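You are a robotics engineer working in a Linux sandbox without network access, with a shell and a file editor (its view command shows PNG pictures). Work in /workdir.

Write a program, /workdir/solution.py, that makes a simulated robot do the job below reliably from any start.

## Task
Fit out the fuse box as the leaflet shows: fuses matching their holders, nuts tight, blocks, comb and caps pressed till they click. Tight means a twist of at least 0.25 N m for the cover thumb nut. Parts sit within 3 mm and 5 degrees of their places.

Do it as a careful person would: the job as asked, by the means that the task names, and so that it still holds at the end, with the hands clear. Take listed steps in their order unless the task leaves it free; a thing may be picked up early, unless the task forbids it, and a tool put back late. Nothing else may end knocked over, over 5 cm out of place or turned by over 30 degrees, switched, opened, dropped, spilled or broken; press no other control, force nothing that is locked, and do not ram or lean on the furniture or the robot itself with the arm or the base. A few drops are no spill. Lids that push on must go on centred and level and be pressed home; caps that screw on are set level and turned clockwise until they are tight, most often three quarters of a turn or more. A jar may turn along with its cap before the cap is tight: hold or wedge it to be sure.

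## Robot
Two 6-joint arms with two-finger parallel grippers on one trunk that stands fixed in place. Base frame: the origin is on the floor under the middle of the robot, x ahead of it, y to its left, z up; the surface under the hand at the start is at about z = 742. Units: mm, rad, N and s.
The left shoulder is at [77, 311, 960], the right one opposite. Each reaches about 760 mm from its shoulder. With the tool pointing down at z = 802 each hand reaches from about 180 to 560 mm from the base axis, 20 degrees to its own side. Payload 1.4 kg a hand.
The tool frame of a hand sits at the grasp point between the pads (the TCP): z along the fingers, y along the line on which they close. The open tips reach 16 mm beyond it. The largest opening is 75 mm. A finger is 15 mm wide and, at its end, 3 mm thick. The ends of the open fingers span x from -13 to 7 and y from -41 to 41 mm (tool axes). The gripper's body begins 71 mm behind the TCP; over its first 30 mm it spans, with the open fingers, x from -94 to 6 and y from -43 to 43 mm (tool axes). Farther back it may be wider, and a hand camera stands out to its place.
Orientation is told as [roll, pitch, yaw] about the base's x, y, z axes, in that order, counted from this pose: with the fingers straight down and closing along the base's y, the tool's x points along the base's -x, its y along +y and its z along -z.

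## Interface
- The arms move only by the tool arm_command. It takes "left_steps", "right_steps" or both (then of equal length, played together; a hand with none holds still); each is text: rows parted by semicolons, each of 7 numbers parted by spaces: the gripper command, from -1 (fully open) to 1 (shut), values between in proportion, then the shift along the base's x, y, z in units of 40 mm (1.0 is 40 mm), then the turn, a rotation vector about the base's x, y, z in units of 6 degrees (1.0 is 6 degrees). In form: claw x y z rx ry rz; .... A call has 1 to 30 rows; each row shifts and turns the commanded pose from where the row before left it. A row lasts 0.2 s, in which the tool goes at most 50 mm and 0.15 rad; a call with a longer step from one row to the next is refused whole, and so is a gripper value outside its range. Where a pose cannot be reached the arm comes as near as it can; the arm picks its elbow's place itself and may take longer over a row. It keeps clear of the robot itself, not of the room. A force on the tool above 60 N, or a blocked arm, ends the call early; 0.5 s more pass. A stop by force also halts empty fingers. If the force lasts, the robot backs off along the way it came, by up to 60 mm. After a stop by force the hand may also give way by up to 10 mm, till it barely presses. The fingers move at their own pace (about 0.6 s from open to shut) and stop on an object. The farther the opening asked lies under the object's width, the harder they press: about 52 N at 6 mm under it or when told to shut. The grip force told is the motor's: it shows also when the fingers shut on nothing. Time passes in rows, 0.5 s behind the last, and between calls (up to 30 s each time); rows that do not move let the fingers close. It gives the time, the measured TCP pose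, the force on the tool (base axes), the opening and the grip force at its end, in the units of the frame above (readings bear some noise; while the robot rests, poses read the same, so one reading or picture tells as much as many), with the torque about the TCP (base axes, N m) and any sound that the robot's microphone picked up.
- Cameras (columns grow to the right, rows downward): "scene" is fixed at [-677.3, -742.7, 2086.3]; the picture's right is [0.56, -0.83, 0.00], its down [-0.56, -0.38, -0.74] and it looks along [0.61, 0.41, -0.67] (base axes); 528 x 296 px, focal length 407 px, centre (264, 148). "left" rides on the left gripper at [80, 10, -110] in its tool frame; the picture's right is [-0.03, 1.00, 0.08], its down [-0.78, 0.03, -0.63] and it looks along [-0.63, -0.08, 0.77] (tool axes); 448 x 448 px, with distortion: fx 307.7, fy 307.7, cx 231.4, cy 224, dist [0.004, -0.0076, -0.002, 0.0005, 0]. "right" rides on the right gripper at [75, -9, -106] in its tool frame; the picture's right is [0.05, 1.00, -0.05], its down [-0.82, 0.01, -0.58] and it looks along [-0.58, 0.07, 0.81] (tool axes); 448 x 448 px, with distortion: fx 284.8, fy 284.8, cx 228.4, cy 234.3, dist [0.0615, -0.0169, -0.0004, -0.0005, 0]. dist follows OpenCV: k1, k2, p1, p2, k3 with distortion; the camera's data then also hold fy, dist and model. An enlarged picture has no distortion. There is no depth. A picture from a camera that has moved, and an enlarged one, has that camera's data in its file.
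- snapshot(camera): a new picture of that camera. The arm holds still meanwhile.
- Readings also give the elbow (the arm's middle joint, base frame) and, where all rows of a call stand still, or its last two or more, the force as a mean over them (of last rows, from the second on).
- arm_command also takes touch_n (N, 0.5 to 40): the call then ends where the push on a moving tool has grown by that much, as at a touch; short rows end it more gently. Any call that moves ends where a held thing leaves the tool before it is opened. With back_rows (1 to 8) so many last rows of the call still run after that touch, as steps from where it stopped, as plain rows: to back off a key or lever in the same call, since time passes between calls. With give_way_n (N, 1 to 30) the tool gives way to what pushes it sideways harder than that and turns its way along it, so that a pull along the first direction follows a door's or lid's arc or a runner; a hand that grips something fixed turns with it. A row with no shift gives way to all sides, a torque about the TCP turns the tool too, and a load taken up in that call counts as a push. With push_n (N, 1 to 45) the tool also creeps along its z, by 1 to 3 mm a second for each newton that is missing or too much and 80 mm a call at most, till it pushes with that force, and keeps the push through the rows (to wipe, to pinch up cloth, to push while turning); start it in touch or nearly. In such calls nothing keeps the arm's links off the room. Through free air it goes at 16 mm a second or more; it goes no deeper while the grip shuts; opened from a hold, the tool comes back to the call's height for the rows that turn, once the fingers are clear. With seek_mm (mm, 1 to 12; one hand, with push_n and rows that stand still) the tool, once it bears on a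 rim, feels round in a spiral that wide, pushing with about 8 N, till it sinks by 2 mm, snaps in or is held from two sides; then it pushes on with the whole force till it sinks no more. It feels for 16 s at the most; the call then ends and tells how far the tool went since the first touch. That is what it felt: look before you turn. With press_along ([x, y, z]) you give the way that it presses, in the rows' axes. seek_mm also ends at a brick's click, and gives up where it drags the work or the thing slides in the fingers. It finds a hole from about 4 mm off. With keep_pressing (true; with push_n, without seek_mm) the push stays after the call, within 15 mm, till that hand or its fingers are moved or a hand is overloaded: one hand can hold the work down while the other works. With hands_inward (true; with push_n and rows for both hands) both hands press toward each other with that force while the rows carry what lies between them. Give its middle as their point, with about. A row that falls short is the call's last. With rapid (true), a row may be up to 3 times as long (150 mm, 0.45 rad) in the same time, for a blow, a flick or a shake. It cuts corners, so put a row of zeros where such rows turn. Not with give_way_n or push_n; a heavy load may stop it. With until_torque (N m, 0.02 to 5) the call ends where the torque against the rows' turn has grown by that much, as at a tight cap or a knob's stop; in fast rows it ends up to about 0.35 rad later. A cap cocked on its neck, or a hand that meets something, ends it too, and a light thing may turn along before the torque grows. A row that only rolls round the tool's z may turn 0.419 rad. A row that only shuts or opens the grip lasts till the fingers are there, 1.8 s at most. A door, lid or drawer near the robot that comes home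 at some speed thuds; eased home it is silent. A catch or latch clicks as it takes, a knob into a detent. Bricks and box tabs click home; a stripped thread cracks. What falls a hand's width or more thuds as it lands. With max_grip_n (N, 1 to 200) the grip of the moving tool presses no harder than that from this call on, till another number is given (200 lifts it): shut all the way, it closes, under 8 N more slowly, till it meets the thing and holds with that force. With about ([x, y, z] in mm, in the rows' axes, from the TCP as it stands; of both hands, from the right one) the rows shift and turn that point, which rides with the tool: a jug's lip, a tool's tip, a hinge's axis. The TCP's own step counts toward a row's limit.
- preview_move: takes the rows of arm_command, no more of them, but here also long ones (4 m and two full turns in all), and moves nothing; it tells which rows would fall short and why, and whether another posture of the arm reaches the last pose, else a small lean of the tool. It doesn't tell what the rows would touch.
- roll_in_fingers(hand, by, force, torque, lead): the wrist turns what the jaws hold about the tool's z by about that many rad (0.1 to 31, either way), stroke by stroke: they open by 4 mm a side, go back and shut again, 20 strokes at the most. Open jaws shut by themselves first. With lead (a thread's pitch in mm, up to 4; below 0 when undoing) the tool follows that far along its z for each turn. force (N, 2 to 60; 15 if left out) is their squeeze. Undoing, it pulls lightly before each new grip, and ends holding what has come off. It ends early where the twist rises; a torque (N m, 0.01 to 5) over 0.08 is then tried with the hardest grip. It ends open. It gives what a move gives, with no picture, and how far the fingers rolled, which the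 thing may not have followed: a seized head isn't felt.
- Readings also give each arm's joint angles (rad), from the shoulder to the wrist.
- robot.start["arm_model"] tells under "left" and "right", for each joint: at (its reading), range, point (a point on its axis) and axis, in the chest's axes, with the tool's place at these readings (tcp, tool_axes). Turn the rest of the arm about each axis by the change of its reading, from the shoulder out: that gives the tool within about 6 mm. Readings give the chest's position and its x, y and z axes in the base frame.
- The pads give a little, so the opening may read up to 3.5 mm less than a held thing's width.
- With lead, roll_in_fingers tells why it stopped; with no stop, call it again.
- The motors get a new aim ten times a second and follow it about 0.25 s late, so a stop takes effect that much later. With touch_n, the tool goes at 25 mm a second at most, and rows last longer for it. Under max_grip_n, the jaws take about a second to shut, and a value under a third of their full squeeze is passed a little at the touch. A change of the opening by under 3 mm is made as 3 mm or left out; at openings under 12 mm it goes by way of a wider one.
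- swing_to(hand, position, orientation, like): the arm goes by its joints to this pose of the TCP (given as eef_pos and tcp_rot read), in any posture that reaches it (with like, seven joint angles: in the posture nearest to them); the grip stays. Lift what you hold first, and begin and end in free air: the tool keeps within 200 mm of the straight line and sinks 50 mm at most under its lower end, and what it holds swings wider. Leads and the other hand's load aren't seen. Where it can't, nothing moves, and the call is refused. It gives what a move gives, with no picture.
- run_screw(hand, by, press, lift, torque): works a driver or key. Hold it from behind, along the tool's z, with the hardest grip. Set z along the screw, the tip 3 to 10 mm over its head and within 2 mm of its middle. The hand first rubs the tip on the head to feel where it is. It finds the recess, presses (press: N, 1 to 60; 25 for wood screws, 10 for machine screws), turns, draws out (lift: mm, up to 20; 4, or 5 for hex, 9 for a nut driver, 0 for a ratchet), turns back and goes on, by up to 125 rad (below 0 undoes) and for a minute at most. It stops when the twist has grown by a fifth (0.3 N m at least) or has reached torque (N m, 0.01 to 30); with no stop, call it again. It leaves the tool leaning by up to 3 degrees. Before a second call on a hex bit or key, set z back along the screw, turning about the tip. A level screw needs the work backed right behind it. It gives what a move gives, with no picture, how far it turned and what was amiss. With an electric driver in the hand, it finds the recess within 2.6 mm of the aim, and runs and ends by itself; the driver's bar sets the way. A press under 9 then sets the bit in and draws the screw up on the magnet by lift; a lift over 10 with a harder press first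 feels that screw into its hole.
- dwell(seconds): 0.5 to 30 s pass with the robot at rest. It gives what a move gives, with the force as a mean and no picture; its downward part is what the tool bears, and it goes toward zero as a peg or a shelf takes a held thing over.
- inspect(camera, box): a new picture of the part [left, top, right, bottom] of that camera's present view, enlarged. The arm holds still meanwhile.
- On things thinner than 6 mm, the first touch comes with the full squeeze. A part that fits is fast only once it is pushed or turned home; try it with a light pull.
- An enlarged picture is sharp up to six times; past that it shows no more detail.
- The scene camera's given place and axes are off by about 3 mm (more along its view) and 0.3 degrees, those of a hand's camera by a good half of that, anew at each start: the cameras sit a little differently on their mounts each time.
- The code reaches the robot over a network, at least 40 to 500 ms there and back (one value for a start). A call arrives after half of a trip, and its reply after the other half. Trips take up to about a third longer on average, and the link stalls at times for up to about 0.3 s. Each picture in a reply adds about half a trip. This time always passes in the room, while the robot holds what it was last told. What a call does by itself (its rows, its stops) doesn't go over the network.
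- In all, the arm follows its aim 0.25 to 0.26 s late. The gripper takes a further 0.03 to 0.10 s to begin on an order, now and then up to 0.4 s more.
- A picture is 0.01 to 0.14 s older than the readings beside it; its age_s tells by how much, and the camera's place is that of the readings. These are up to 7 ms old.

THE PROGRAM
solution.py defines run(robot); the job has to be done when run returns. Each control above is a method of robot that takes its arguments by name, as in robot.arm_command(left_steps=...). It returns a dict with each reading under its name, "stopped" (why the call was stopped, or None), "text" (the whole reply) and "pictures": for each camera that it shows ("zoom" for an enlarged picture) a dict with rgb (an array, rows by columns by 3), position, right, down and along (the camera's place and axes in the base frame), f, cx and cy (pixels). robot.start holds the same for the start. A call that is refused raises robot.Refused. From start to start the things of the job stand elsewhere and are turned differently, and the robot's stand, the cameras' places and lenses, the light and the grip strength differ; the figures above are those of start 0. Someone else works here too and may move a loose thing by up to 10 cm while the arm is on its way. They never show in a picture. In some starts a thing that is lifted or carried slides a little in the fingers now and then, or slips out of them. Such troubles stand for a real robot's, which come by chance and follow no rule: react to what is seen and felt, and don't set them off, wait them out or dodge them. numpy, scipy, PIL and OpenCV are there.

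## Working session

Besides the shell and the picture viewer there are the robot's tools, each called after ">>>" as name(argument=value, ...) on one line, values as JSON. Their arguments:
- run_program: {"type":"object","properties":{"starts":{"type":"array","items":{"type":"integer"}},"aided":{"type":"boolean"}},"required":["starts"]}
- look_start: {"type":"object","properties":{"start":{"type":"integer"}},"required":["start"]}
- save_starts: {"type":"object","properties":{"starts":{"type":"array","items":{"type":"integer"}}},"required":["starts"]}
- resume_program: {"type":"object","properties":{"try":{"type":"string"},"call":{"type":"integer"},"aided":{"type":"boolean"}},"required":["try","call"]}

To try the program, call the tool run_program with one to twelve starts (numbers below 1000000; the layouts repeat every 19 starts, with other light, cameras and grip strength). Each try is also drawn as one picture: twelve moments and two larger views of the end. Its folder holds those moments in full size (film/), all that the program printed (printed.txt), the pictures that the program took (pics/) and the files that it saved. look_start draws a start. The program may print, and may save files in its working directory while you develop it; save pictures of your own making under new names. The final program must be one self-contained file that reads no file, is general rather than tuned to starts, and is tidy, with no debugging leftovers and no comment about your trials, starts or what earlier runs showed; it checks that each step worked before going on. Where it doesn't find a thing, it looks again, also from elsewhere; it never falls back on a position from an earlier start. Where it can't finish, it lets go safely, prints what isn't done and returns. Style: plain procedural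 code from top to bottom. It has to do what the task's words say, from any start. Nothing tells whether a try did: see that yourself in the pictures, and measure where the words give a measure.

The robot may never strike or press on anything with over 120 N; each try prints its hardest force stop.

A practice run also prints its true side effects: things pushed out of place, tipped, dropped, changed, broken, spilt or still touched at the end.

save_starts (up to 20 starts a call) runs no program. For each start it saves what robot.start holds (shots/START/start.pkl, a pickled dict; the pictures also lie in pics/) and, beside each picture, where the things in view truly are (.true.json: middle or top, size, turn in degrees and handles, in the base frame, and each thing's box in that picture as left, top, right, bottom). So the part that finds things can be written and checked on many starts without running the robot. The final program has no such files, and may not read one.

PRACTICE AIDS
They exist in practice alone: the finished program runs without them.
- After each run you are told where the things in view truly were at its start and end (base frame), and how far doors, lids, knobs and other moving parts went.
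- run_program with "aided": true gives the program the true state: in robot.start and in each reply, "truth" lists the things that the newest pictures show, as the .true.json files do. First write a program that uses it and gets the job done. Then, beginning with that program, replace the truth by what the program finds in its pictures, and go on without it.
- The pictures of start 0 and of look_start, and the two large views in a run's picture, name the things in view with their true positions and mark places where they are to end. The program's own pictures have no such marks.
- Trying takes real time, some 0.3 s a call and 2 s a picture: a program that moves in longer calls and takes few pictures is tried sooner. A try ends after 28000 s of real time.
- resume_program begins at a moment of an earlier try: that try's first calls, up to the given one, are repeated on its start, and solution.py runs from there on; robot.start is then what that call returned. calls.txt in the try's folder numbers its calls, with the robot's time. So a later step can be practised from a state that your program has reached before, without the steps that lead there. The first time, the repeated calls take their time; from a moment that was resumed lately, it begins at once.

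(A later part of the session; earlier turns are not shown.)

>>> run_program(starts=[286,287,288,289,290,292,294,296,297,298,302,303], aided=true)

```text
start 286: the program ran to its end; ended at 3399 s after 1893 calls; force stops 0; side effects: none; picture: runs/045_start286/film.png
truly, at the start (base frame, mm): red cartridge fuse middle [351.0, 164.0, 754.0], turned 94.0 degrees; green cartridge fuse middle [373.0, 309.0, 754.0], turned 36.0 degrees; fuse box cover middle [543.0, -196.0, 758.0], turned -77.0 degrees; blue fuse holder middle [460.0, 473.0, 745.0], turned -92.0 degrees; fuse cap middle [457.0, -249.0, 745.0], turned 135.0 degrees; red fuse holder middle [437.0, 368.0, 745.0], turned 96.0 degrees; fuse cap middle [382.0, 184.0, 745.0], turned 81.0 degrees; green fuse holder middle [268.0, 365.0, 745.0], turned 174.0 degrees; fuse cap middle [466.0, -402.0, 745.0], turned -6.0 degrees; yellow fuse holder middle [614.0, 569.0, 745.0], turned -79.0 degrees; fuse cap middle [379.0, -44.0, 745.0], turned -69.0 degrees; isolator block middle [488.0, 274.0, 767.0], turned -108.0 degrees; busbar comb middle [731.0, 316.0, 739.0], turned 59.0 degrees; cover thumb nut middle [363.0, -252.0, 741.0], turned -57.0 degrees; cover thumb nut middle [666.0, 212.0, 741.0], turned -96.0 degrees; fuse box base middle [534.0, 79.0, 781.0], turned -90.0 degrees
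truly, at the end (base frame, mm): red cartridge fuse middle [534.0, 74.0, 812.0], turned 104.0 degrees; green cartridge fuse middle [533.0, 50.0, 812.0], turned -55.0 degrees; fuse box cover middle [536.0, 81.0, 806.0], turned -92.0 degrees; blue fuse holder middle [536.0, 97.0, 789.0], turned -92.0 degrees; fuse cap middle [535.0, 73.0, 829.0], turned -40.0 degrees; red fuse holder middle [535.0, 73.0, 789.0], turned -92.0 degrees; fuse cap middle [534.0, 50.0, 829.0], turned 48.0 degrees; green fuse holder middle [534.0, 50.0, 789.0], turned -92.0 degrees; fuse cap middle [533.0, 26.0, 829.0], turned 1.0 degrees; yellow fuse holder middle [533.0, 26.0, 789.0], turned -92.0 degrees; fuse cap middle [536.0, 97.0, 829.0], turned 43.0 degrees; isolator block middle [537.0, 128.0, 794.0], turned -92.0 degrees; busbar comb middle [575.0, 76.0, 797.0], turned -93.0 degrees; cover thumb nut middle [539.0, 172.0, 823.0], turned 145.0 degrees; cover thumb nut middle [532.0, -10.0, 823.0], turned -22.0 degrees
1893 4

start 287: the program ran to its end; ended at 2686 s after 1581 calls; force stops 0; side effects: none; picture: runs/045_start287/film.png
truly, at the start (base frame, mm): blue cartridge fuse middle [466.0, 400.0, 754.0], turned -46.0 degrees; red cartridge fuse middle [444.0, 588.0, 754.0], turned -2.0 degrees; yellow cartridge fuse middle [289.0, 185.0, 754.0], turned 39.0 degrees; fuse box cover middle [530.0, -152.0, 758.0], turned -79.0 degrees; blue fuse holder middle [413.0, 466.0, 762.0], turned -77.0 degrees; red fuse holder middle [442.0, 316.0, 762.0], turned -53.0 degrees; fuse cap middle [644.0, 2.0, 746.0], turned -54.0 degrees; green fuse holder middle [576.0, 547.0, 746.0], turned -81.0 degrees; fuse cap middle [366.0, -207.0, 746.0], turned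 -3.0 degrees; yellow fuse holder middle [308.0, 539.0, 746.0], turned -58.0 degrees; fuse cap middle [497.0, -313.0, 746.0], turned 67.0 degrees; isolator block middle [283.0, 373.0, 753.0], turned 78.0 degrees; busbar comb middle [692.0, 450.0, 740.0], turned -3.0 degrees; cover thumb nut middle [663.0, -104.0, 742.0], turned 52.0 degrees; fuse rack middle [564.0, 395.0, 745.0], turned -86.0 degrees
truly, at the end (base frame, mm): blue cartridge fuse middle [503.0, 137.0, 809.0], turned 121.0 degrees; red cartridge fuse middle [504.0, 114.0, 809.0], turned 109.0 degrees; yellow cartridge fuse middle [507.0, 71.0, 809.0], turned -30.0 degrees; fuse box cover middle [504.0, 121.0, 803.0], turned -86.0 degrees; blue fuse holder middle [503.0, 137.0, 787.0], turned -86.0 degrees; fuse cap middle [506.0, 93.0, 826.0], turned 66.0 degrees; red fuse holder middle [504.0, 115.0, 787.0], turned -86.0 degrees; fuse cap middle [507.0, 70.0, 826.0], turned 23.0 degrees; green fuse holder middle [506.0, 93.0, 787.0], turned -86.0 degrees; fuse cap middle [504.0, 115.0, 826.0], turned -18.0 degrees; yellow fuse holder middle [507.0, 70.0, 787.0], turned -86.0 degrees; fuse cap middle [503.0, 137.0, 826.0], turned 76.0 degrees; isolator block middle [502.0, 166.0, 792.0], turned -86.0 degrees; busbar comb middle [542.0, 121.0, 795.0], turned -87.0 degrees; cover thumb nut middle [510.0, 36.0, 819.0], turned -75.0 degrees; cover thumb nut middle [499.0, 207.0, 819.0], turned 154.0 degrees
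1581 0

start 288: the program ran to its end; ended at 2346 s after 1664 calls; force stops 0; side effects: none; picture: runs/045_start288/film.png
truly, at the start (base frame, mm): red cartridge fuse middle [744.0, 141.0, 755.0], turned 169.0 degrees; green cartridge fuse middle [426.0, 454.0, 755.0], turned 8.0 degrees; yellow cartridge fuse middle [412.0, 397.0, 755.0], turned -107.0 degrees; fuse box cover middle [609.0, -160.0, 759.0], turned -84.0 degrees; blue fuse holder middle [340.0, 527.0, 747.0], turned -3.0 degrees; fuse cap middle [717.0, -72.0, 746.0], turned -124.0 degrees; red fuse holder middle [420.0, 306.0, 747.0], turned 2.0 degrees; fuse cap middle [741.0, -273.0, 746.0], turned -118.0 degrees; green fuse holder middle [436.0, 81.0, 747.0], turned 138.0 degrees; fuse cap middle [722.0, 179.0, 746.0], turned 4.0 degrees; yellow fuse holder middle [670.0, 605.0, 747.0], turned -149.0 degrees; fuse cap middle [439.0, -301.0, 746.0], turned 118.0 degrees; isolator block middle [520.0, 297.0, 768.0], turned -98.0 degrees; busbar comb middle [506.0, 408.0, 741.0], turned 143.0 degrees; cover thumb nut middle [586.0, -303.0, 743.0], turned -44.0 degrees; cover thumb nut middle [479.0, -46.0, 743.0], turned -47.0 degrees
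truly, at the end (base frame, mm): red cartridge fuse middle [594.0, 118.0, 811.0], turned 82.0 degrees; green cartridge fuse middle [596.0, 95.0, 811.0], turned 140.0 degrees; yellow cartridge fuse middle [598.0, 72.0, 811.0], turned 111.0 degrees; fuse box cover middle [594.0, 125.0, 805.0], turned -83.0 degrees; blue fuse holder middle [592.0, 140.0, 788.0], turned -83.0 degrees; fuse cap middle [599.0, 73.0, 827.0], turned -67.0 degrees; red fuse holder middle [594.0, 118.0, 788.0], turned -83.0 degrees; fuse cap middle [596.0, 95.0, 827.0], turned -20.0 degrees; green fuse holder middle [596.0, 95.0, 788.0], turned -83.0 degrees; fuse cap middle [594.0, 118.0, 827.0], turned -63.0 degrees; yellow fuse holder middle [599.0, 73.0, 788.0], turned -83.0 degrees; fuse cap middle [592.0, 140.0, 827.0], turned 118.0 degrees; isolator block middle [588.0, 170.0, 793.0], turned -83.0 degrees; busbar comb middle [631.0, 126.0, 796.0], turned -83.0 degrees; cover thumb nut middle [603.0, 38.0, 821.0], turned 156.0 degrees; cover thumb nut middle [583.0, 212.0, 821.0], turned 90.0 degrees
1664 1

start 289: the program ran to its end; ended at 2233 s after 1565 calls; force stops 0; side effects: none; picture: runs/045_start289/film.png
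truly, at the start (base frame, mm): blue cartridge fuse middle [466.0, 159.0, 754.0], turned -42.0 degrees; red cartridge fuse middle [722.0, -9.0, 754.0], turned 8.0 degrees; green cartridge fuse middle [601.0, 433.0, 754.0], turned 56.0 degrees; yellow cartridge fuse middle [556.0, 411.0, 754.0], turned -49.0 degrees; fuse box cover middle [580.0, -353.0, 758.0], turned -88.0 degrees; blue fuse holder middle [475.0, 246.0, 746.0], turned -176.0 degrees; fuse cap middle [430.0, -451.0, 746.0], turned -124.0 degrees; red fuse holder middle [446.0, 520.0, 746.0], turned 100.0 degrees; fuse cap middle [477.0, -222.0, 746.0], turned -153.0 degrees; green fuse holder middle [304.0, 306.0, 746.0], turned -128.0 degrees; fuse cap middle [325.0, -197.0, 746.0], turned -29.0 degrees; yellow fuse holder middle [767.0, 249.0, 746.0], turned 162.0 degrees; fuse cap middle [607.0, -219.0, 746.0], turned 101.0 degrees; isolator block middle [382.0, -51.0, 753.0], turned -7.0 degrees; busbar comb middle [328.0, 125.0, 741.0], turned 35.0 degrees; cover thumb nut middle [328.0, -255.0, 743.0], turned 123.0 degrees
truly, at the end (base frame, mm): blue cartridge fuse middle [583.0, -24.0, 807.0], turned -31.0 degrees; red cartridge fuse middle [579.0, -45.0, 807.0], turned -87.0 degrees; green cartridge fuse middle [575.0, -66.0, 807.0], turned 17.0 degrees; yellow cartridge fuse middle [571.0, -86.0, 807.0], turned -119.0 degrees; fuse box cover middle [581.0, -39.0, 801.0], turned -101.0 degrees; blue fuse holder middle [584.0, -25.0, 785.0], turned -102.0 degrees; fuse cap middle [575.0, -66.0, 822.0], turned 97.0 degrees; red fuse holder middle [580.0, -45.0, 786.0], turned -102.0 degrees; fuse cap middle [571.0, -87.0, 822.0], turned -156.0 degrees; green fuse holder middle [576.0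, -66.0, 786.0], turned -102.0 degrees; fuse cap middle [580.0, -45.0, 822.0], turned -122.0 degrees; yellow fuse holder middle [571.0, -87.0, 786.0], turned -102.0 degrees; fuse cap middle [584.0, -25.0, 822.0], turned 139.0 degrees; isolator block middle [590.0, 3.0, 790.0], turned -102.0 degrees; busbar comb middle [615.0, -49.0, 793.0], turned -102.0 degrees; cover thumb nut middle [598.0, 41.0, 816.0], turned 67.0 degrees
1565 0

start 290: the program ran to its end; ended at 796 s after 432 calls; force stops 1, the hardest at 92 N; side effects: none; picture: runs/045_start290/film.png
truly, at the start (base frame, mm): blue cartridge fuse middle [733.0, 16.0, 757.0], turned -9.0 degrees; red cartridge fuse middle [492.0, 129.0, 757.0], turned -172.0 degrees; green cartridge fuse middle [456.0, 78.0, 757.0], turned -96.0 degrees; yellow cartridge fuse middle [394.0, 99.0, 757.0], turned 77.0 degrees; fuse box cover middle [668.0, -246.0, 761.0], turned -89.0 degrees; blue fuse holder middle [413.0, -9.0, 749.0], turned 0.0 degrees; fuse cap middle [393.0, -211.0, 749.0], turned -148.0 degrees; red fuse holder middle [552.0, 258.0, 765.0], turned -40.0 degrees; green fuse holder middle [575.0, 362.0, 749.0], turned 9.0 degrees; fuse cap middle [527.0, -289.0, 749.0], turned 71.0 degrees; yellow fuse holder middle [382.0, 236.0, 749.0], turned 22.0 degrees; fuse cap middle [416.0, -132.0, 749.0], turned 152.0 degrees; isolator block middle [441.0, 401.0, 756.0], turned 136.0 degrees; busbar comb middle [785.0, 381.0, 744.0], turned 86.0 degrees; cover thumb nut middle [714.0, -407.0, 745.0], turned -53.0 degrees; cover thumb nut middle [514.0, -166.0, 745.0], turned 64.0 degrees
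truly, at the end (base frame, mm): blue cartridge fuse middle [287.0, 420.0, 757.0], turned 115.0 degrees; red cartridge fuse middle [289.0, 349.0, 757.0], turned 151.0 degrees; green cartridge fuse middle [359.0, 450.0, 757.0], turned -57.0 degrees; yellow cartridge fuse middle [349.0, 379.0, 757.0], turned -98.0 degrees; fuse box cover middle [668.0, -246.0, 761.0], turned -89.0 degrees; blue fuse holder middle [358.0, -379.0, 749.0], turned -20.0 degrees; fuse cap middle [393.0, -211.0, 749.0], turned -148.0 degrees; red fuse holder middle [552.0, 258.0, 765.0], turned -40.0 degrees; fuse cap middle [579.0, -382.0, 749.0], turned 7.0 degrees; green fuse holder middle [575.0, 362.0, 749.0], turned 9.0 degrees; fuse cap middle [527.0, -289.0, 749.0], turned 71.0 degrees; yellow fuse holder middle [382.0, 236.0, 749.0], turned 22.0 degrees; fuse cap middle [416.0, -132.0, 749.0], turned 152.0 degrees; isolator block middle [441.0, 401.0, 756.0], turned 136.0 degrees; busbar comb middle [785.0, 381.0, 744.0], turned 86.0 degrees; cover thumb nut middle [714.0, -407.0, 745.0], turned -53.0 degrees
432 10

start 292: the program ran to its end; ended at 3944 s after 2248 calls; force stops 0; side effects: none; picture: runs/045_start292/film.png
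truly, at the start (base frame, mm): blue cartridge fuse middle [411.0, 314.0, 753.0], turned 104.0 degrees; red cartridge fuse middle [568.0, 489.0, 753.0], turned -47.0 degrees; green cartridge fuse middle [691.0, 86.0, 753.0], turned -90.0 degrees; yellow cartridge fuse middle [713.0, 29.0, 753.0], turned 166.0 degrees; fuse box cover middle [582.0, -302.0, 757.0], turned -87.0 degrees; blue fuse holder middle [507.0, 354.0, 746.0], turned -33.0 degrees; fuse cap middle [481.0, -445.0, 745.0], turned 18.0 degrees; red fuse holder middle [482.0, 190.0, 761.0], turned -89.0 degrees; fuse cap middle [417.0, -284.0, 745.0], turned -110.0 degrees; green fuse holder middle [321.0, 315.0, 746.0], turned -120.0 degrees; fuse cap middle [356.0, -63.0, 745.0], turned -3.0 degrees; yellow fuse holder middle [485.0, 258.0, 761.0], turned -112.0 degrees; fuse cap middle [240.0, -378.0, 745.0], turned 106.0 degrees; isolator block middle [321.0, 48.0, 752.0], turned 164.0 degrees; busbar comb middle [713.0, 166.0, 740.0], turned 85.0 degrees; cover thumb nut middle [477.0, -380.0, 742.0], turned 126.0 degrees
truly, at the end (base frame, mm): blue cartridge fuse middle [411.0, 314.0, 753.0], turned 104.0 degrees; red cartridge fuse middle [568.0, 489.0, 753.0], turned -47.0 degrees; green cartridge fuse middle [691.0, 86.0, 753.0], turned -90.0 degrees; yellow cartridge fuse middle [713.0, 29.0, 753.0], turned 166.0 degrees; fuse box cover middle [582.0, -302.0, 757.0], turned -87.0 degrees; blue fuse holder middle [507.0, 354.0, 746.0], turned -33.0 degrees; fuse cap middle [481.0, -445.0, 745.0], turned 18.0 degrees; red fuse holder middle [482.0, 190.0, 761.0], turned -89.0 degrees; fuse cap middle [417.0, -284.0, 745.0], turned -110.0 degrees; green fuse holder middle [321.0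, 315.0, 746.0], turned -120.0 degrees; fuse cap middle [372.0, -390.0, 745.0], turned -53.0 degrees; yellow fuse holder middle [485.0, 258.0, 761.0], turned -112.0 degrees; fuse cap middle [240.0, -378.0, 745.0], turned 106.0 degrees; isolator block middle [274.0, 466.0, 765.0], turned -22.0 degrees; busbar comb middle [390.0, 424.0, 740.0], turned -152.0 degrees; cover thumb nut middle [477.0, -380.0, 742.0], turned 126.0 degrees
2248 10

start 294: the program ran to its end; ended at 627 s after 457 calls; force stops 0; side effects: none; picture: runs/045_start294/film.png
truly, at the start (base frame, mm): blue cartridge fuse middle [446.0, 204.0, 757.0], turned -54.0 degrees; red cartridge fuse middle [718.0, 394.0, 757.0], turned -163.0 degrees; fuse box cover middle [597.0, -255.0, 761.0], turned -102.0 degrees; blue fuse holder middle [386.0, 376.0, 748.0], turned -2.0 degrees; fuse cap middle [415.0, -99.0, 748.0], turned 169.0 degrees; red fuse holder middle [401.0, -8.0, 748.0], turned -14.0 degrees; fuse cap middle [580.0, -397.0, 748.0], turned 165.0 degrees; green fuse holder middle [484.0, 238.0, 748.0], turned 26.0 degrees; fuse cap middle [629.0, -475.0, 748.0], turned -167.0 degrees; yellow fuse holder middle [534.0, 549.0, 748.0], turned 73.0 degrees; fuse cap middle [529.0, -446.0, 748.0], turned -32.0 degrees; isolator block middle [370.0, 160.0, 756.0], turned 15.0 degrees; busbar comb middle [772.0, 296.0, 742.0], turned -37.0 degrees; cover thumb nut middle [740.0, -73.0, 744.0], turned 41.0 degrees; cover thumb nut middle [386.0, -162.0, 744.0], turned 145.0 degrees
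truly, at the end (base frame, mm): blue cartridge fuse middle [446.0, 204.0, 757.0], turned -54.0 degrees; red cartridge fuse middle [718.0, 394.0, 757.0], turned -163.0 degrees; fuse box cover middle [380.0, -538.0, 761.0], turned -140.0 degrees; blue fuse holder middle [386.0, 376.0, 748.0], turned -2.0 degrees; fuse cap middle [361.0, -377.0, 748.0], turned -85.0 degrees; red fuse holder middle [324.0, 523.0, 748.0], turned 106.0 degrees; fuse cap middle [578.0, -403.0, 748.0], turned 168.0 degrees; green fuse holder middle [484.0, 238.0, 748.0], turned 26.0 degrees; fuse cap middle [629.0, -475.0, 748.0], turned -167.0 degrees; yellow fuse holder middle [534.0, 549.0, 748.0], turned 73.0 degrees; fuse cap middle [529.0, -446.0, 748.0], turned -32.0 degrees; isolator block middle [266.0, 403.0, 756.0], turned 55.0 degrees; busbar comb middle [790.0, 327.0, 742.0], turned -19.0 degrees; cover thumb nut middle [304.0, 282.0, 744.0], turned 81.0 degrees; cover thumb nut middle [386.0, -162.0, 744.0], turned 145.0 degrees; fuse box base middle [454.0, 25.0, 784.0], turned -88.0 degrees
457 11

start 296: the program ran to its end; ended at 2776 s after 1654 calls; force stops 0; side effects: none; picture: runs/045_start296/film.png
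truly, at the start (base frame, mm): blue cartridge fuse middle [381.0, 353.0, 765.0], turned -52.0 degrees; red cartridge fuse middle [498.0, 405.0, 765.0], turned 25.0 degrees; yellow cartridge fuse middle [549.0, 394.0, 765.0], turned -34.0 degrees; fuse box cover middle [646.0, -351.0, 768.0], turned -19.0 degrees; blue fuse holder middle [503.0, 512.0, 757.0], turned 102.0 degrees; fuse cap middle [367.0, -470.0, 757.0], turned -142.0 degrees; fuse cap middle [370.0, -265.0, 757.0], turned -176.0 degrees; green fuse holder middle [360.0, 169.0, 757.0], turned -22.0 degrees; fuse cap middle [443.0, -490.0, 757.0], turned -37.0 degrees; yellow fuse holder middle [652.0, 17.0, 757.0], turned -179.0 degrees; fuse cap middle [427.0, -167.0, 757.0], turned -111.0 degrees; isolator block middle [284.0, 284.0, 763.0], turned -112.0 degrees; busbar comb middle [606.0, 348.0, 751.0], turned -84.0 degrees; cover thumb nut middle [625.0, -228.0, 753.0], turned 179.0 degrees; cover thumb nut middle [395.0, -57.0, 753.0], turned -157.0 degrees; fuse rack middle [519.0, 252.0, 756.0], turned -91.0 degrees
truly, at the end (base frame, mm): blue cartridge fuse middle [530.0, 8.0, 816.0], turned 74.0 degrees; red cartridge fuse middle [531.0, -12.0, 816.0], turned -42.0 degrees; yellow cartridge fuse middle [535.0, -54.0, 816.0], turned -102.0 degrees; fuse box cover middle [532.0, -5.0, 810.0], turned -86.0 degrees; blue fuse holder middle [530.0, 8.0, 795.0], turned -86.0 degrees; fuse cap middle [535.0, -54.0, 831.0], turned 109.0 degrees; red fuse holder middle [532.0, -12.0, 795.0], turned -86.0 degrees; fuse cap middle [532.0, -12.0, 831.0], turned 155.0 degrees; green fuse holder middle [533.0, -33.0, 795.0], turned -86.0 degrees; fuse cap middle [533.0, -33.0, 831.0], turned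 -141.0 degrees; yellow fuse holder middle [535.0, -54.0, 795.0], turned -86.0 degrees; fuse cap middle [530.0, 8.0, 831.0], turned 77.0 degrees; isolator block middle [528.0, 36.0, 800.0], turned -86.0 degrees; busbar comb middle [566.0, -7.0, 802.0], turned -85.0 degrees; cover thumb nut middle [537.0, -86.0, 825.0], turned 139.0 degrees; cover thumb nut middle [525.0, 74.0, 825.0], turned 35.0 degrees
1654 2

start 297: the program ran to its end; ended at 3145 s after 1707 calls; force stops 0; side effects: none; picture: runs/045_start297/film.png
truly, at the start (base frame, mm): green cartridge fuse middle [687.0, 54.0, 753.0], turned -167.0 degrees; yellow cartridge fuse middle [471.0, 384.0, 753.0], turned -135.0 degrees; fuse box cover middle [615.0, -296.0, 757.0], turned -108.0 degrees; blue fuse holder middle [348.0, 65.0, 744.0], turned -168.0 degrees; fuse cap middle [715.0, -50.0, 744.0], turned 118.0 degrees; red fuse holder middle [533.0, 380.0, 744.0], turned -175.0 degrees; fuse cap middle [745.0, -437.0, 744.0], turned -105.0 degrees; green fuse holder middle [382.0, 313.0, 744.0], turned 70.0 degrees; fuse cap middle [409.0, -439.0, 744.0], turned -74.0 degrees; yellow fuse holder middle [452.0, 505.0, 744.0], turned 134.0 degrees; isolator block middle [512.0, 194.0, 752.0], turned -174.0 degrees; busbar comb middle [698.0, 445.0, 738.0], turned -132.0 degrees; cover thumb nut middle [433.0, -189.0, 741.0], turned 24.0 degrees; cover thumb nut middle [599.0, -504.0, 741.0], turned -12.0 degrees
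truly, at the end (base frame, mm): green cartridge fuse middle [535.0, -49.0, 809.0], turned -89.0 degrees; yellow cartridge fuse middle [535.0, -72.0, 809.0], turned -163.0 degrees; fuse box cover middle [535.0, -18.0, 803.0], turned -89.0 degrees; blue fuse holder middle [534.0, -4.0, 786.0], turned -88.0 degrees; fuse cap middle [536.0, -72.0, 825.0], turned 48.0 degrees; red fuse holder middle [535.0, -27.0, 786.0], turned -88.0 degrees; fuse cap middle [535.0, -49.0, 825.0], turned -156.0 degrees; green fuse holder middle [535.0, -49.0, 786.0], turned -88.0 degrees; fuse cap middle [534.0, -4.0, 825.0], turned -58.0 degrees; yellow fuse holder middle [536.0, -72.0, 786.0], turned -88.0 degrees; fuse cap middle [535.0, -27.0, 825.0], turned -54.0 degrees; isolator block middle [533.0, 26.0, 791.0], turned -88.0 degrees; busbar comb middle [573.0, -22.0, 794.0], turned -88.0 degrees; cover thumb nut middle [532.0, 68.0, 819.0], turned 41.0 degrees; cover thumb nut middle [538.0, -107.0, 819.0], turned 78.0 degrees
1707 1

start 298: the program ran to its end; ended at 2472 s after 1734 calls; force stops 0; side effects: none; picture: runs/045_start298/film.png
truly, at the start (base frame, mm): red cartridge fuse middle [377.0, 275.0, 763.0], turned 75.0 degrees; green cartridge fuse middle [328.0, 349.0, 763.0], turned -23.0 degrees; yellow cartridge fuse middle [362.0, 176.0, 763.0], turned -34.0 degrees; fuse box cover middle [637.0, -204.0, 766.0], turned -75.0 degrees; blue fuse holder middle [613.0, 550.0, 755.0], turned -141.0 degrees; fuse cap middle [465.0, -183.0, 754.0], turned 9.0 degrees; red fuse holder middle [415.0, 505.0, 755.0], turned -177.0 degrees; fuse cap middle [446.0, -298.0, 754.0], turned -152.0 degrees; green fuse holder middle [309.0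, 118.0, 755.0], turned 10.0 degrees; fuse cap middle [433.0, -391.0, 754.0], turned -142.0 degrees; yellow fuse holder middle [403.0, 360.0, 771.0], turned -101.0 degrees; fuse cap middle [548.0, -342.0, 754.0], turned 6.0 degrees; isolator block middle [483.0, 234.0, 775.0], turned -90.0 degrees; busbar comb middle [757.0, 339.0, 749.0], turned 47.0 degrees; cover thumb nut middle [374.0, 8.0, 751.0], turned 156.0 degrees; cover thumb nut middle [407.0, -129.0, 751.0], turned -105.0 degrees
truly, at the end (base frame, mm): red cartridge fuse middle [500.0, 61.0, 816.0], turned -108.0 degrees; green cartridge fuse middle [499.0, 40.0, 816.0], turned -170.0 degrees; yellow cartridge fuse middle [498.0, 18.0, 816.0], turned -129.0 degrees; fuse box cover middle [501.0, 69.0, 810.0], turned -93.0 degrees; blue fuse holder middle [502.0, 83.0, 795.0], turned -93.0 degrees; fuse cap middle [500.0, 40.0, 832.0], turned 82.0 degrees; red fuse holder middle [500.0, 62.0, 795.0], turned -93.0 degrees; fuse cap middle [500.0, 61.0, 832.0], turned -135.0 degrees; green fuse holder middle [500.0, 40.0, 795.0], turned -93.0 degrees; fuse cap middle [499.0, 18.0, 832.0], turned 76.0 degrees; yellow fuse holder middle [499.0, 19.0, 795.0], turned -93.0 degrees; fuse cap middle [502.0, 83.0, 832.0], turned 66.0 degrees; isolator block middle [503.0, 112.0, 799.0], turned -93.0 degrees; busbar comb middle [537.0, 64.0, 802.0], turned -92.0 degrees; cover thumb nut middle [497.0, -14.0, 826.0], turned -62.0 degrees; cover thumb nut middle [505.0, 151.0, 826.0], turned -130.0 degrees
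1734 3

start 302: the program ran to its end; ended at 2601 s after 1822 calls; force stops 0; side effects: none; picture: runs/045_start302/film.png
truly, at the start (base frame, mm): blue cartridge fuse middle [501.0, 358.0, 756.0], turned -115.0 degrees; red cartridge fuse middle [708.0, -207.0, 756.0], turned -52.0 degrees; yellow cartridge fuse middle [622.0, 392.0, 756.0], turned -50.0 degrees; fuse box cover middle [678.0, -357.0, 760.0], turned -79.0 degrees; blue fuse holder middle [475.0, 405.0, 748.0], turned 67.0 degrees; fuse cap middle [415.0, -364.0, 748.0], turned 32.0 degrees; red fuse holder middle [411.0, 289.0, 748.0], turned 3.0 degrees; fuse cap middle [424.0, -32.0, 748.0], turned -172.0 degrees; green fuse holder middle [766.0, 427.0, 748.0], turned -172.0 degrees; fuse cap middle [418.0, -263.0, 748.0], turned 8.0 degrees; yellow fuse holder middle [517.0, 130.0, 748.0], turned 159.0 degrees; fuse cap middle [427.0, -432.0, 748.0], turned -179.0 degrees; isolator block middle [385.0, 56.0, 755.0], turned -148.0 degrees; busbar comb middle [765.0, 197.0, 743.0], turned 12.0 degrees; cover thumb nut middle [437.0, -92.0, 745.0], turned -51.0 degrees; cover thumb nut middle [562.0, -437.0, 745.0], turned 38.0 degrees
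truly, at the end (base frame, mm): blue cartridge fuse middle [586.0, -90.0, 808.0], turned 165.0 degrees; yellow cartridge fuse middle [571.0, -149.0, 808.0], turned 33.0 degrees; fuse box cover middle [584.0, -103.0, 802.0], turned -105.0 degrees; blue fuse holder middle [587.0, -90.0, 787.0], turned -105.0 degrees; fuse cap middle [571.0, -149.0, 823.0], turned 43.0 degrees; red fuse holder middle [582.0, -110.0, 787.0], turned -105.0 degrees; fuse cap middle [587.0, -90.0, 823.0], turned 107.0 degrees; green fuse holder middle [576.0, -130.0, 787.0], turned -105.0 degrees; fuse cap middle [576.0, -130.0, 823.0], turned -11.0 degrees; yellow fuse holder middle [572.0, -150.0, 787.0], turned -105.0 degrees; fuse cap middle [581.0, -110.0, 823.0], turned -161.0 degrees; isolator block middle [594.0, -63.0, 791.0], turned -105.0 degrees; cover thumb nut middle [604.0, -26.0, 817.0], turned 171.0 degrees; cover thumb nut middle [563.0, -181.0, 817.0], turned -23.0 degrees
1822 3

start 303: the program ran to its end; ended at 2151 s after 1512 calls; force stops 0; side effects: none; picture: runs/045_start303/film.png
truly, at the start (base frame, mm): blue cartridge fuse middle [413.0, -144.0, 748.0], turned 130.0 degrees; green cartridge fuse middle [762.0, 298.0, 748.0], turned 129.0 degrees; fuse box cover middle [673.0, -403.0, 752.0], turned -112.0 degrees; blue fuse holder middle [487.0, 155.0, 741.0], turned -69.0 degrees; fuse cap middle [394.0, -479.0, 740.0], turned -56.0 degrees; red fuse holder middle [394.0, 19.0, 741.0], turned 169.0 degrees; fuse cap middle [413.0, -359.0, 740.0], turned 91.0 degrees; green fuse holder middle [509.0, 64.0, 756.0], turned 79.0 degrees; fuse cap middle [458.0, -377.0, 740.0], turned -26.0 degrees; yellow fuse holder middle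 [362.0, 207.0, 741.0], turned 115.0 degrees; fuse cap middle [460.0, -519.0, 740.0], turned 123.0 degrees; isolator block middle [436.0, 329.0, 760.0], turned 78.0 degrees; busbar comb middle [491.0, 444.0, 735.0], turned 37.0 degrees; cover thumb nut middle [236.0, -457.0, 737.0], turned -157.0 degrees; cover thumb nut middle [441.0, -315.0, 737.0], turned 93.0 degrees; fuse rack middle [655.0, 197.0, 740.0], turned -144.0 degrees
truly, at the end (base frame, mm): green cartridge fuse middle [552.0, -125.0, 801.0], turned 68.0 degrees; fuse box cover middle [554.0, -98.0, 795.0], turned -93.0 degrees; blue fuse holder middle [555.0, -83.0, 780.0], turned -93.0 degrees; fuse cap middle [553.0, -104.0, 816.0], turned -179.0 degrees; red fuse holder middle [553.0, -104.0, 780.0], turned -93.0 degrees; fuse cap middle [552.0, -125.0, 816.0], turned -28.0 degrees; green fuse holder middle [552.0, -125.0, 780.0], turned -93.0 degrees; fuse cap middle [551.0, -147.0, 816.0], turned -175.0 degrees; yellow fuse holder middle [551.0, -146.0, 780.0], turned -93.0 degrees; fuse cap middle [555.0, -83.0, 816.0], turned 10.0 degrees; isolator block middle [556.0, -55.0, 784.0], turned -93.0 degrees; busbar comb middle [589.0, -103.0, 787.0], turned -94.0 degrees; cover thumb nut middle [549.0, -179.0, 810.0], turned 171.0 degrees; cover thumb nut middle [558.0, -16.0, 810.0], turned 126.0 degrees
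1512 0
```

```bash
cd /workdir && for n in 290 292 294; do echo == $n; grep -E "TROU" runs/045_start$n/log.txt | cut -c1-220; done
```

```text
== 290
309  TROUBLE stopped in row 2 (left hand): the force on the tool passed its limit at 92 N (the readings are from after the stop); the commanded pose is now the measured one @ make_room slide_box drag play 
371  TROUBLE no hand reaches the comb @ make_room deliver free_up draw_nearer 
378  TROUBLE no hand reaches the comb @ make_room deliver free_up draw_nearer 
385  TROUBLE no hand reaches the comb @ make_room deliver free_up draw_nearer 
392  TROUBLE no hand reaches the comb @ make_room deliver free_up draw_nearer 
399  TROUBLE no hand reaches the comb @ make_room deliver free_up draw_nearer 
406  TROUBLE no hand reaches the comb @ make_room deliver free_up draw_nearer 
413  TROUBLE no hand reaches the comb @ make_room deliver free_up draw_nearer 
420  TROUBLE no hand reaches the comb @ make_room deliver free_up draw_nearer 
427  TROUBLE no hand reaches the comb @ do_job persist make_room deliver free_up draw_nearer 
== 292
833  TROUBLE the isolator does not go home @ fit_part deliver mount 
988  TROUBLE the isolator does not go home @ fit_part deliver mount 
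1145  TROUBLE the isolator does not go home @ fit_part deliver mount 
1178  TROUBLE the fingers closed to 0.0 mm, not on the isolator @ fit_part deliver pick_up close_on 
1387  TROUBLE the isolator does not go home @ fit_part deliver mount 
1539  TROUBLE the isolator does not go home @ fit_part deliver mount 
1710  TROUBLE the isolator does not go home @ fit_part deliver mount 
1860  TROUBLE the isolator does not go home @ fit_part deliver mount 
2069  TROUBLE the isolator does not go home @ fit_part deliver mount 
2229  TROUBLE the isolator does not go home @ do_job persist fit_part deliver mount 
== 294
387  TROUBLE that is out of the left arm's reach @ make_room deliver put_aside put_down come_over 
393  TROUBLE a hand is not free @ fit_part deliver 
400  TROUBLE a hand is not free @ fit_part deliver 
406  TROUBLE a hand is not free @ fit_part deliver 
413  TROUBLE a hand is not free @ fit_part deliver 
420  TROUBLE a hand is not free @ fit_part deliver 
426  TROUBLE a hand is not free @ fit_part deliver 
433  TROUBLE a hand is not free @ fit_part deliver 
440  TROUBLE a hand is not free @ fit_part deliver 
446  TROUBLE a hand is not free @ fit_part deliver 
453  TROUBLE a hand is not free @ do_job persist fit_part deliver 
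```

```bash
cd /workdir; wc -l src/*.py; cat tools/lg.sh
```

```text
   184 src/a_kin.py
   153 src/b_shapes.py
   171 src/c_fit.py
   163 src/d_find.py
   176 src/e_calib.py
   160 src/f_move.py
   193 src/g_room.py
   206 src/h_survey.py
   237 src/i_plan.py
   179 src/j_hands.py
   254 src/k_mount.py
   216 src/l_job.py
  2292 total
#!/bin/bash
# lg.sh RUN FROM TO [regex]
cat /workdir/runs/$1*/log.txt | awk -v a=${2:-0} -v b=${3:-99999} '($1+0>=a && $1+0<=b) || ($1+0==0 && b==99999)' | grep -E "${4:-.}" | grep -v '^    ' | cut -c1-150
```

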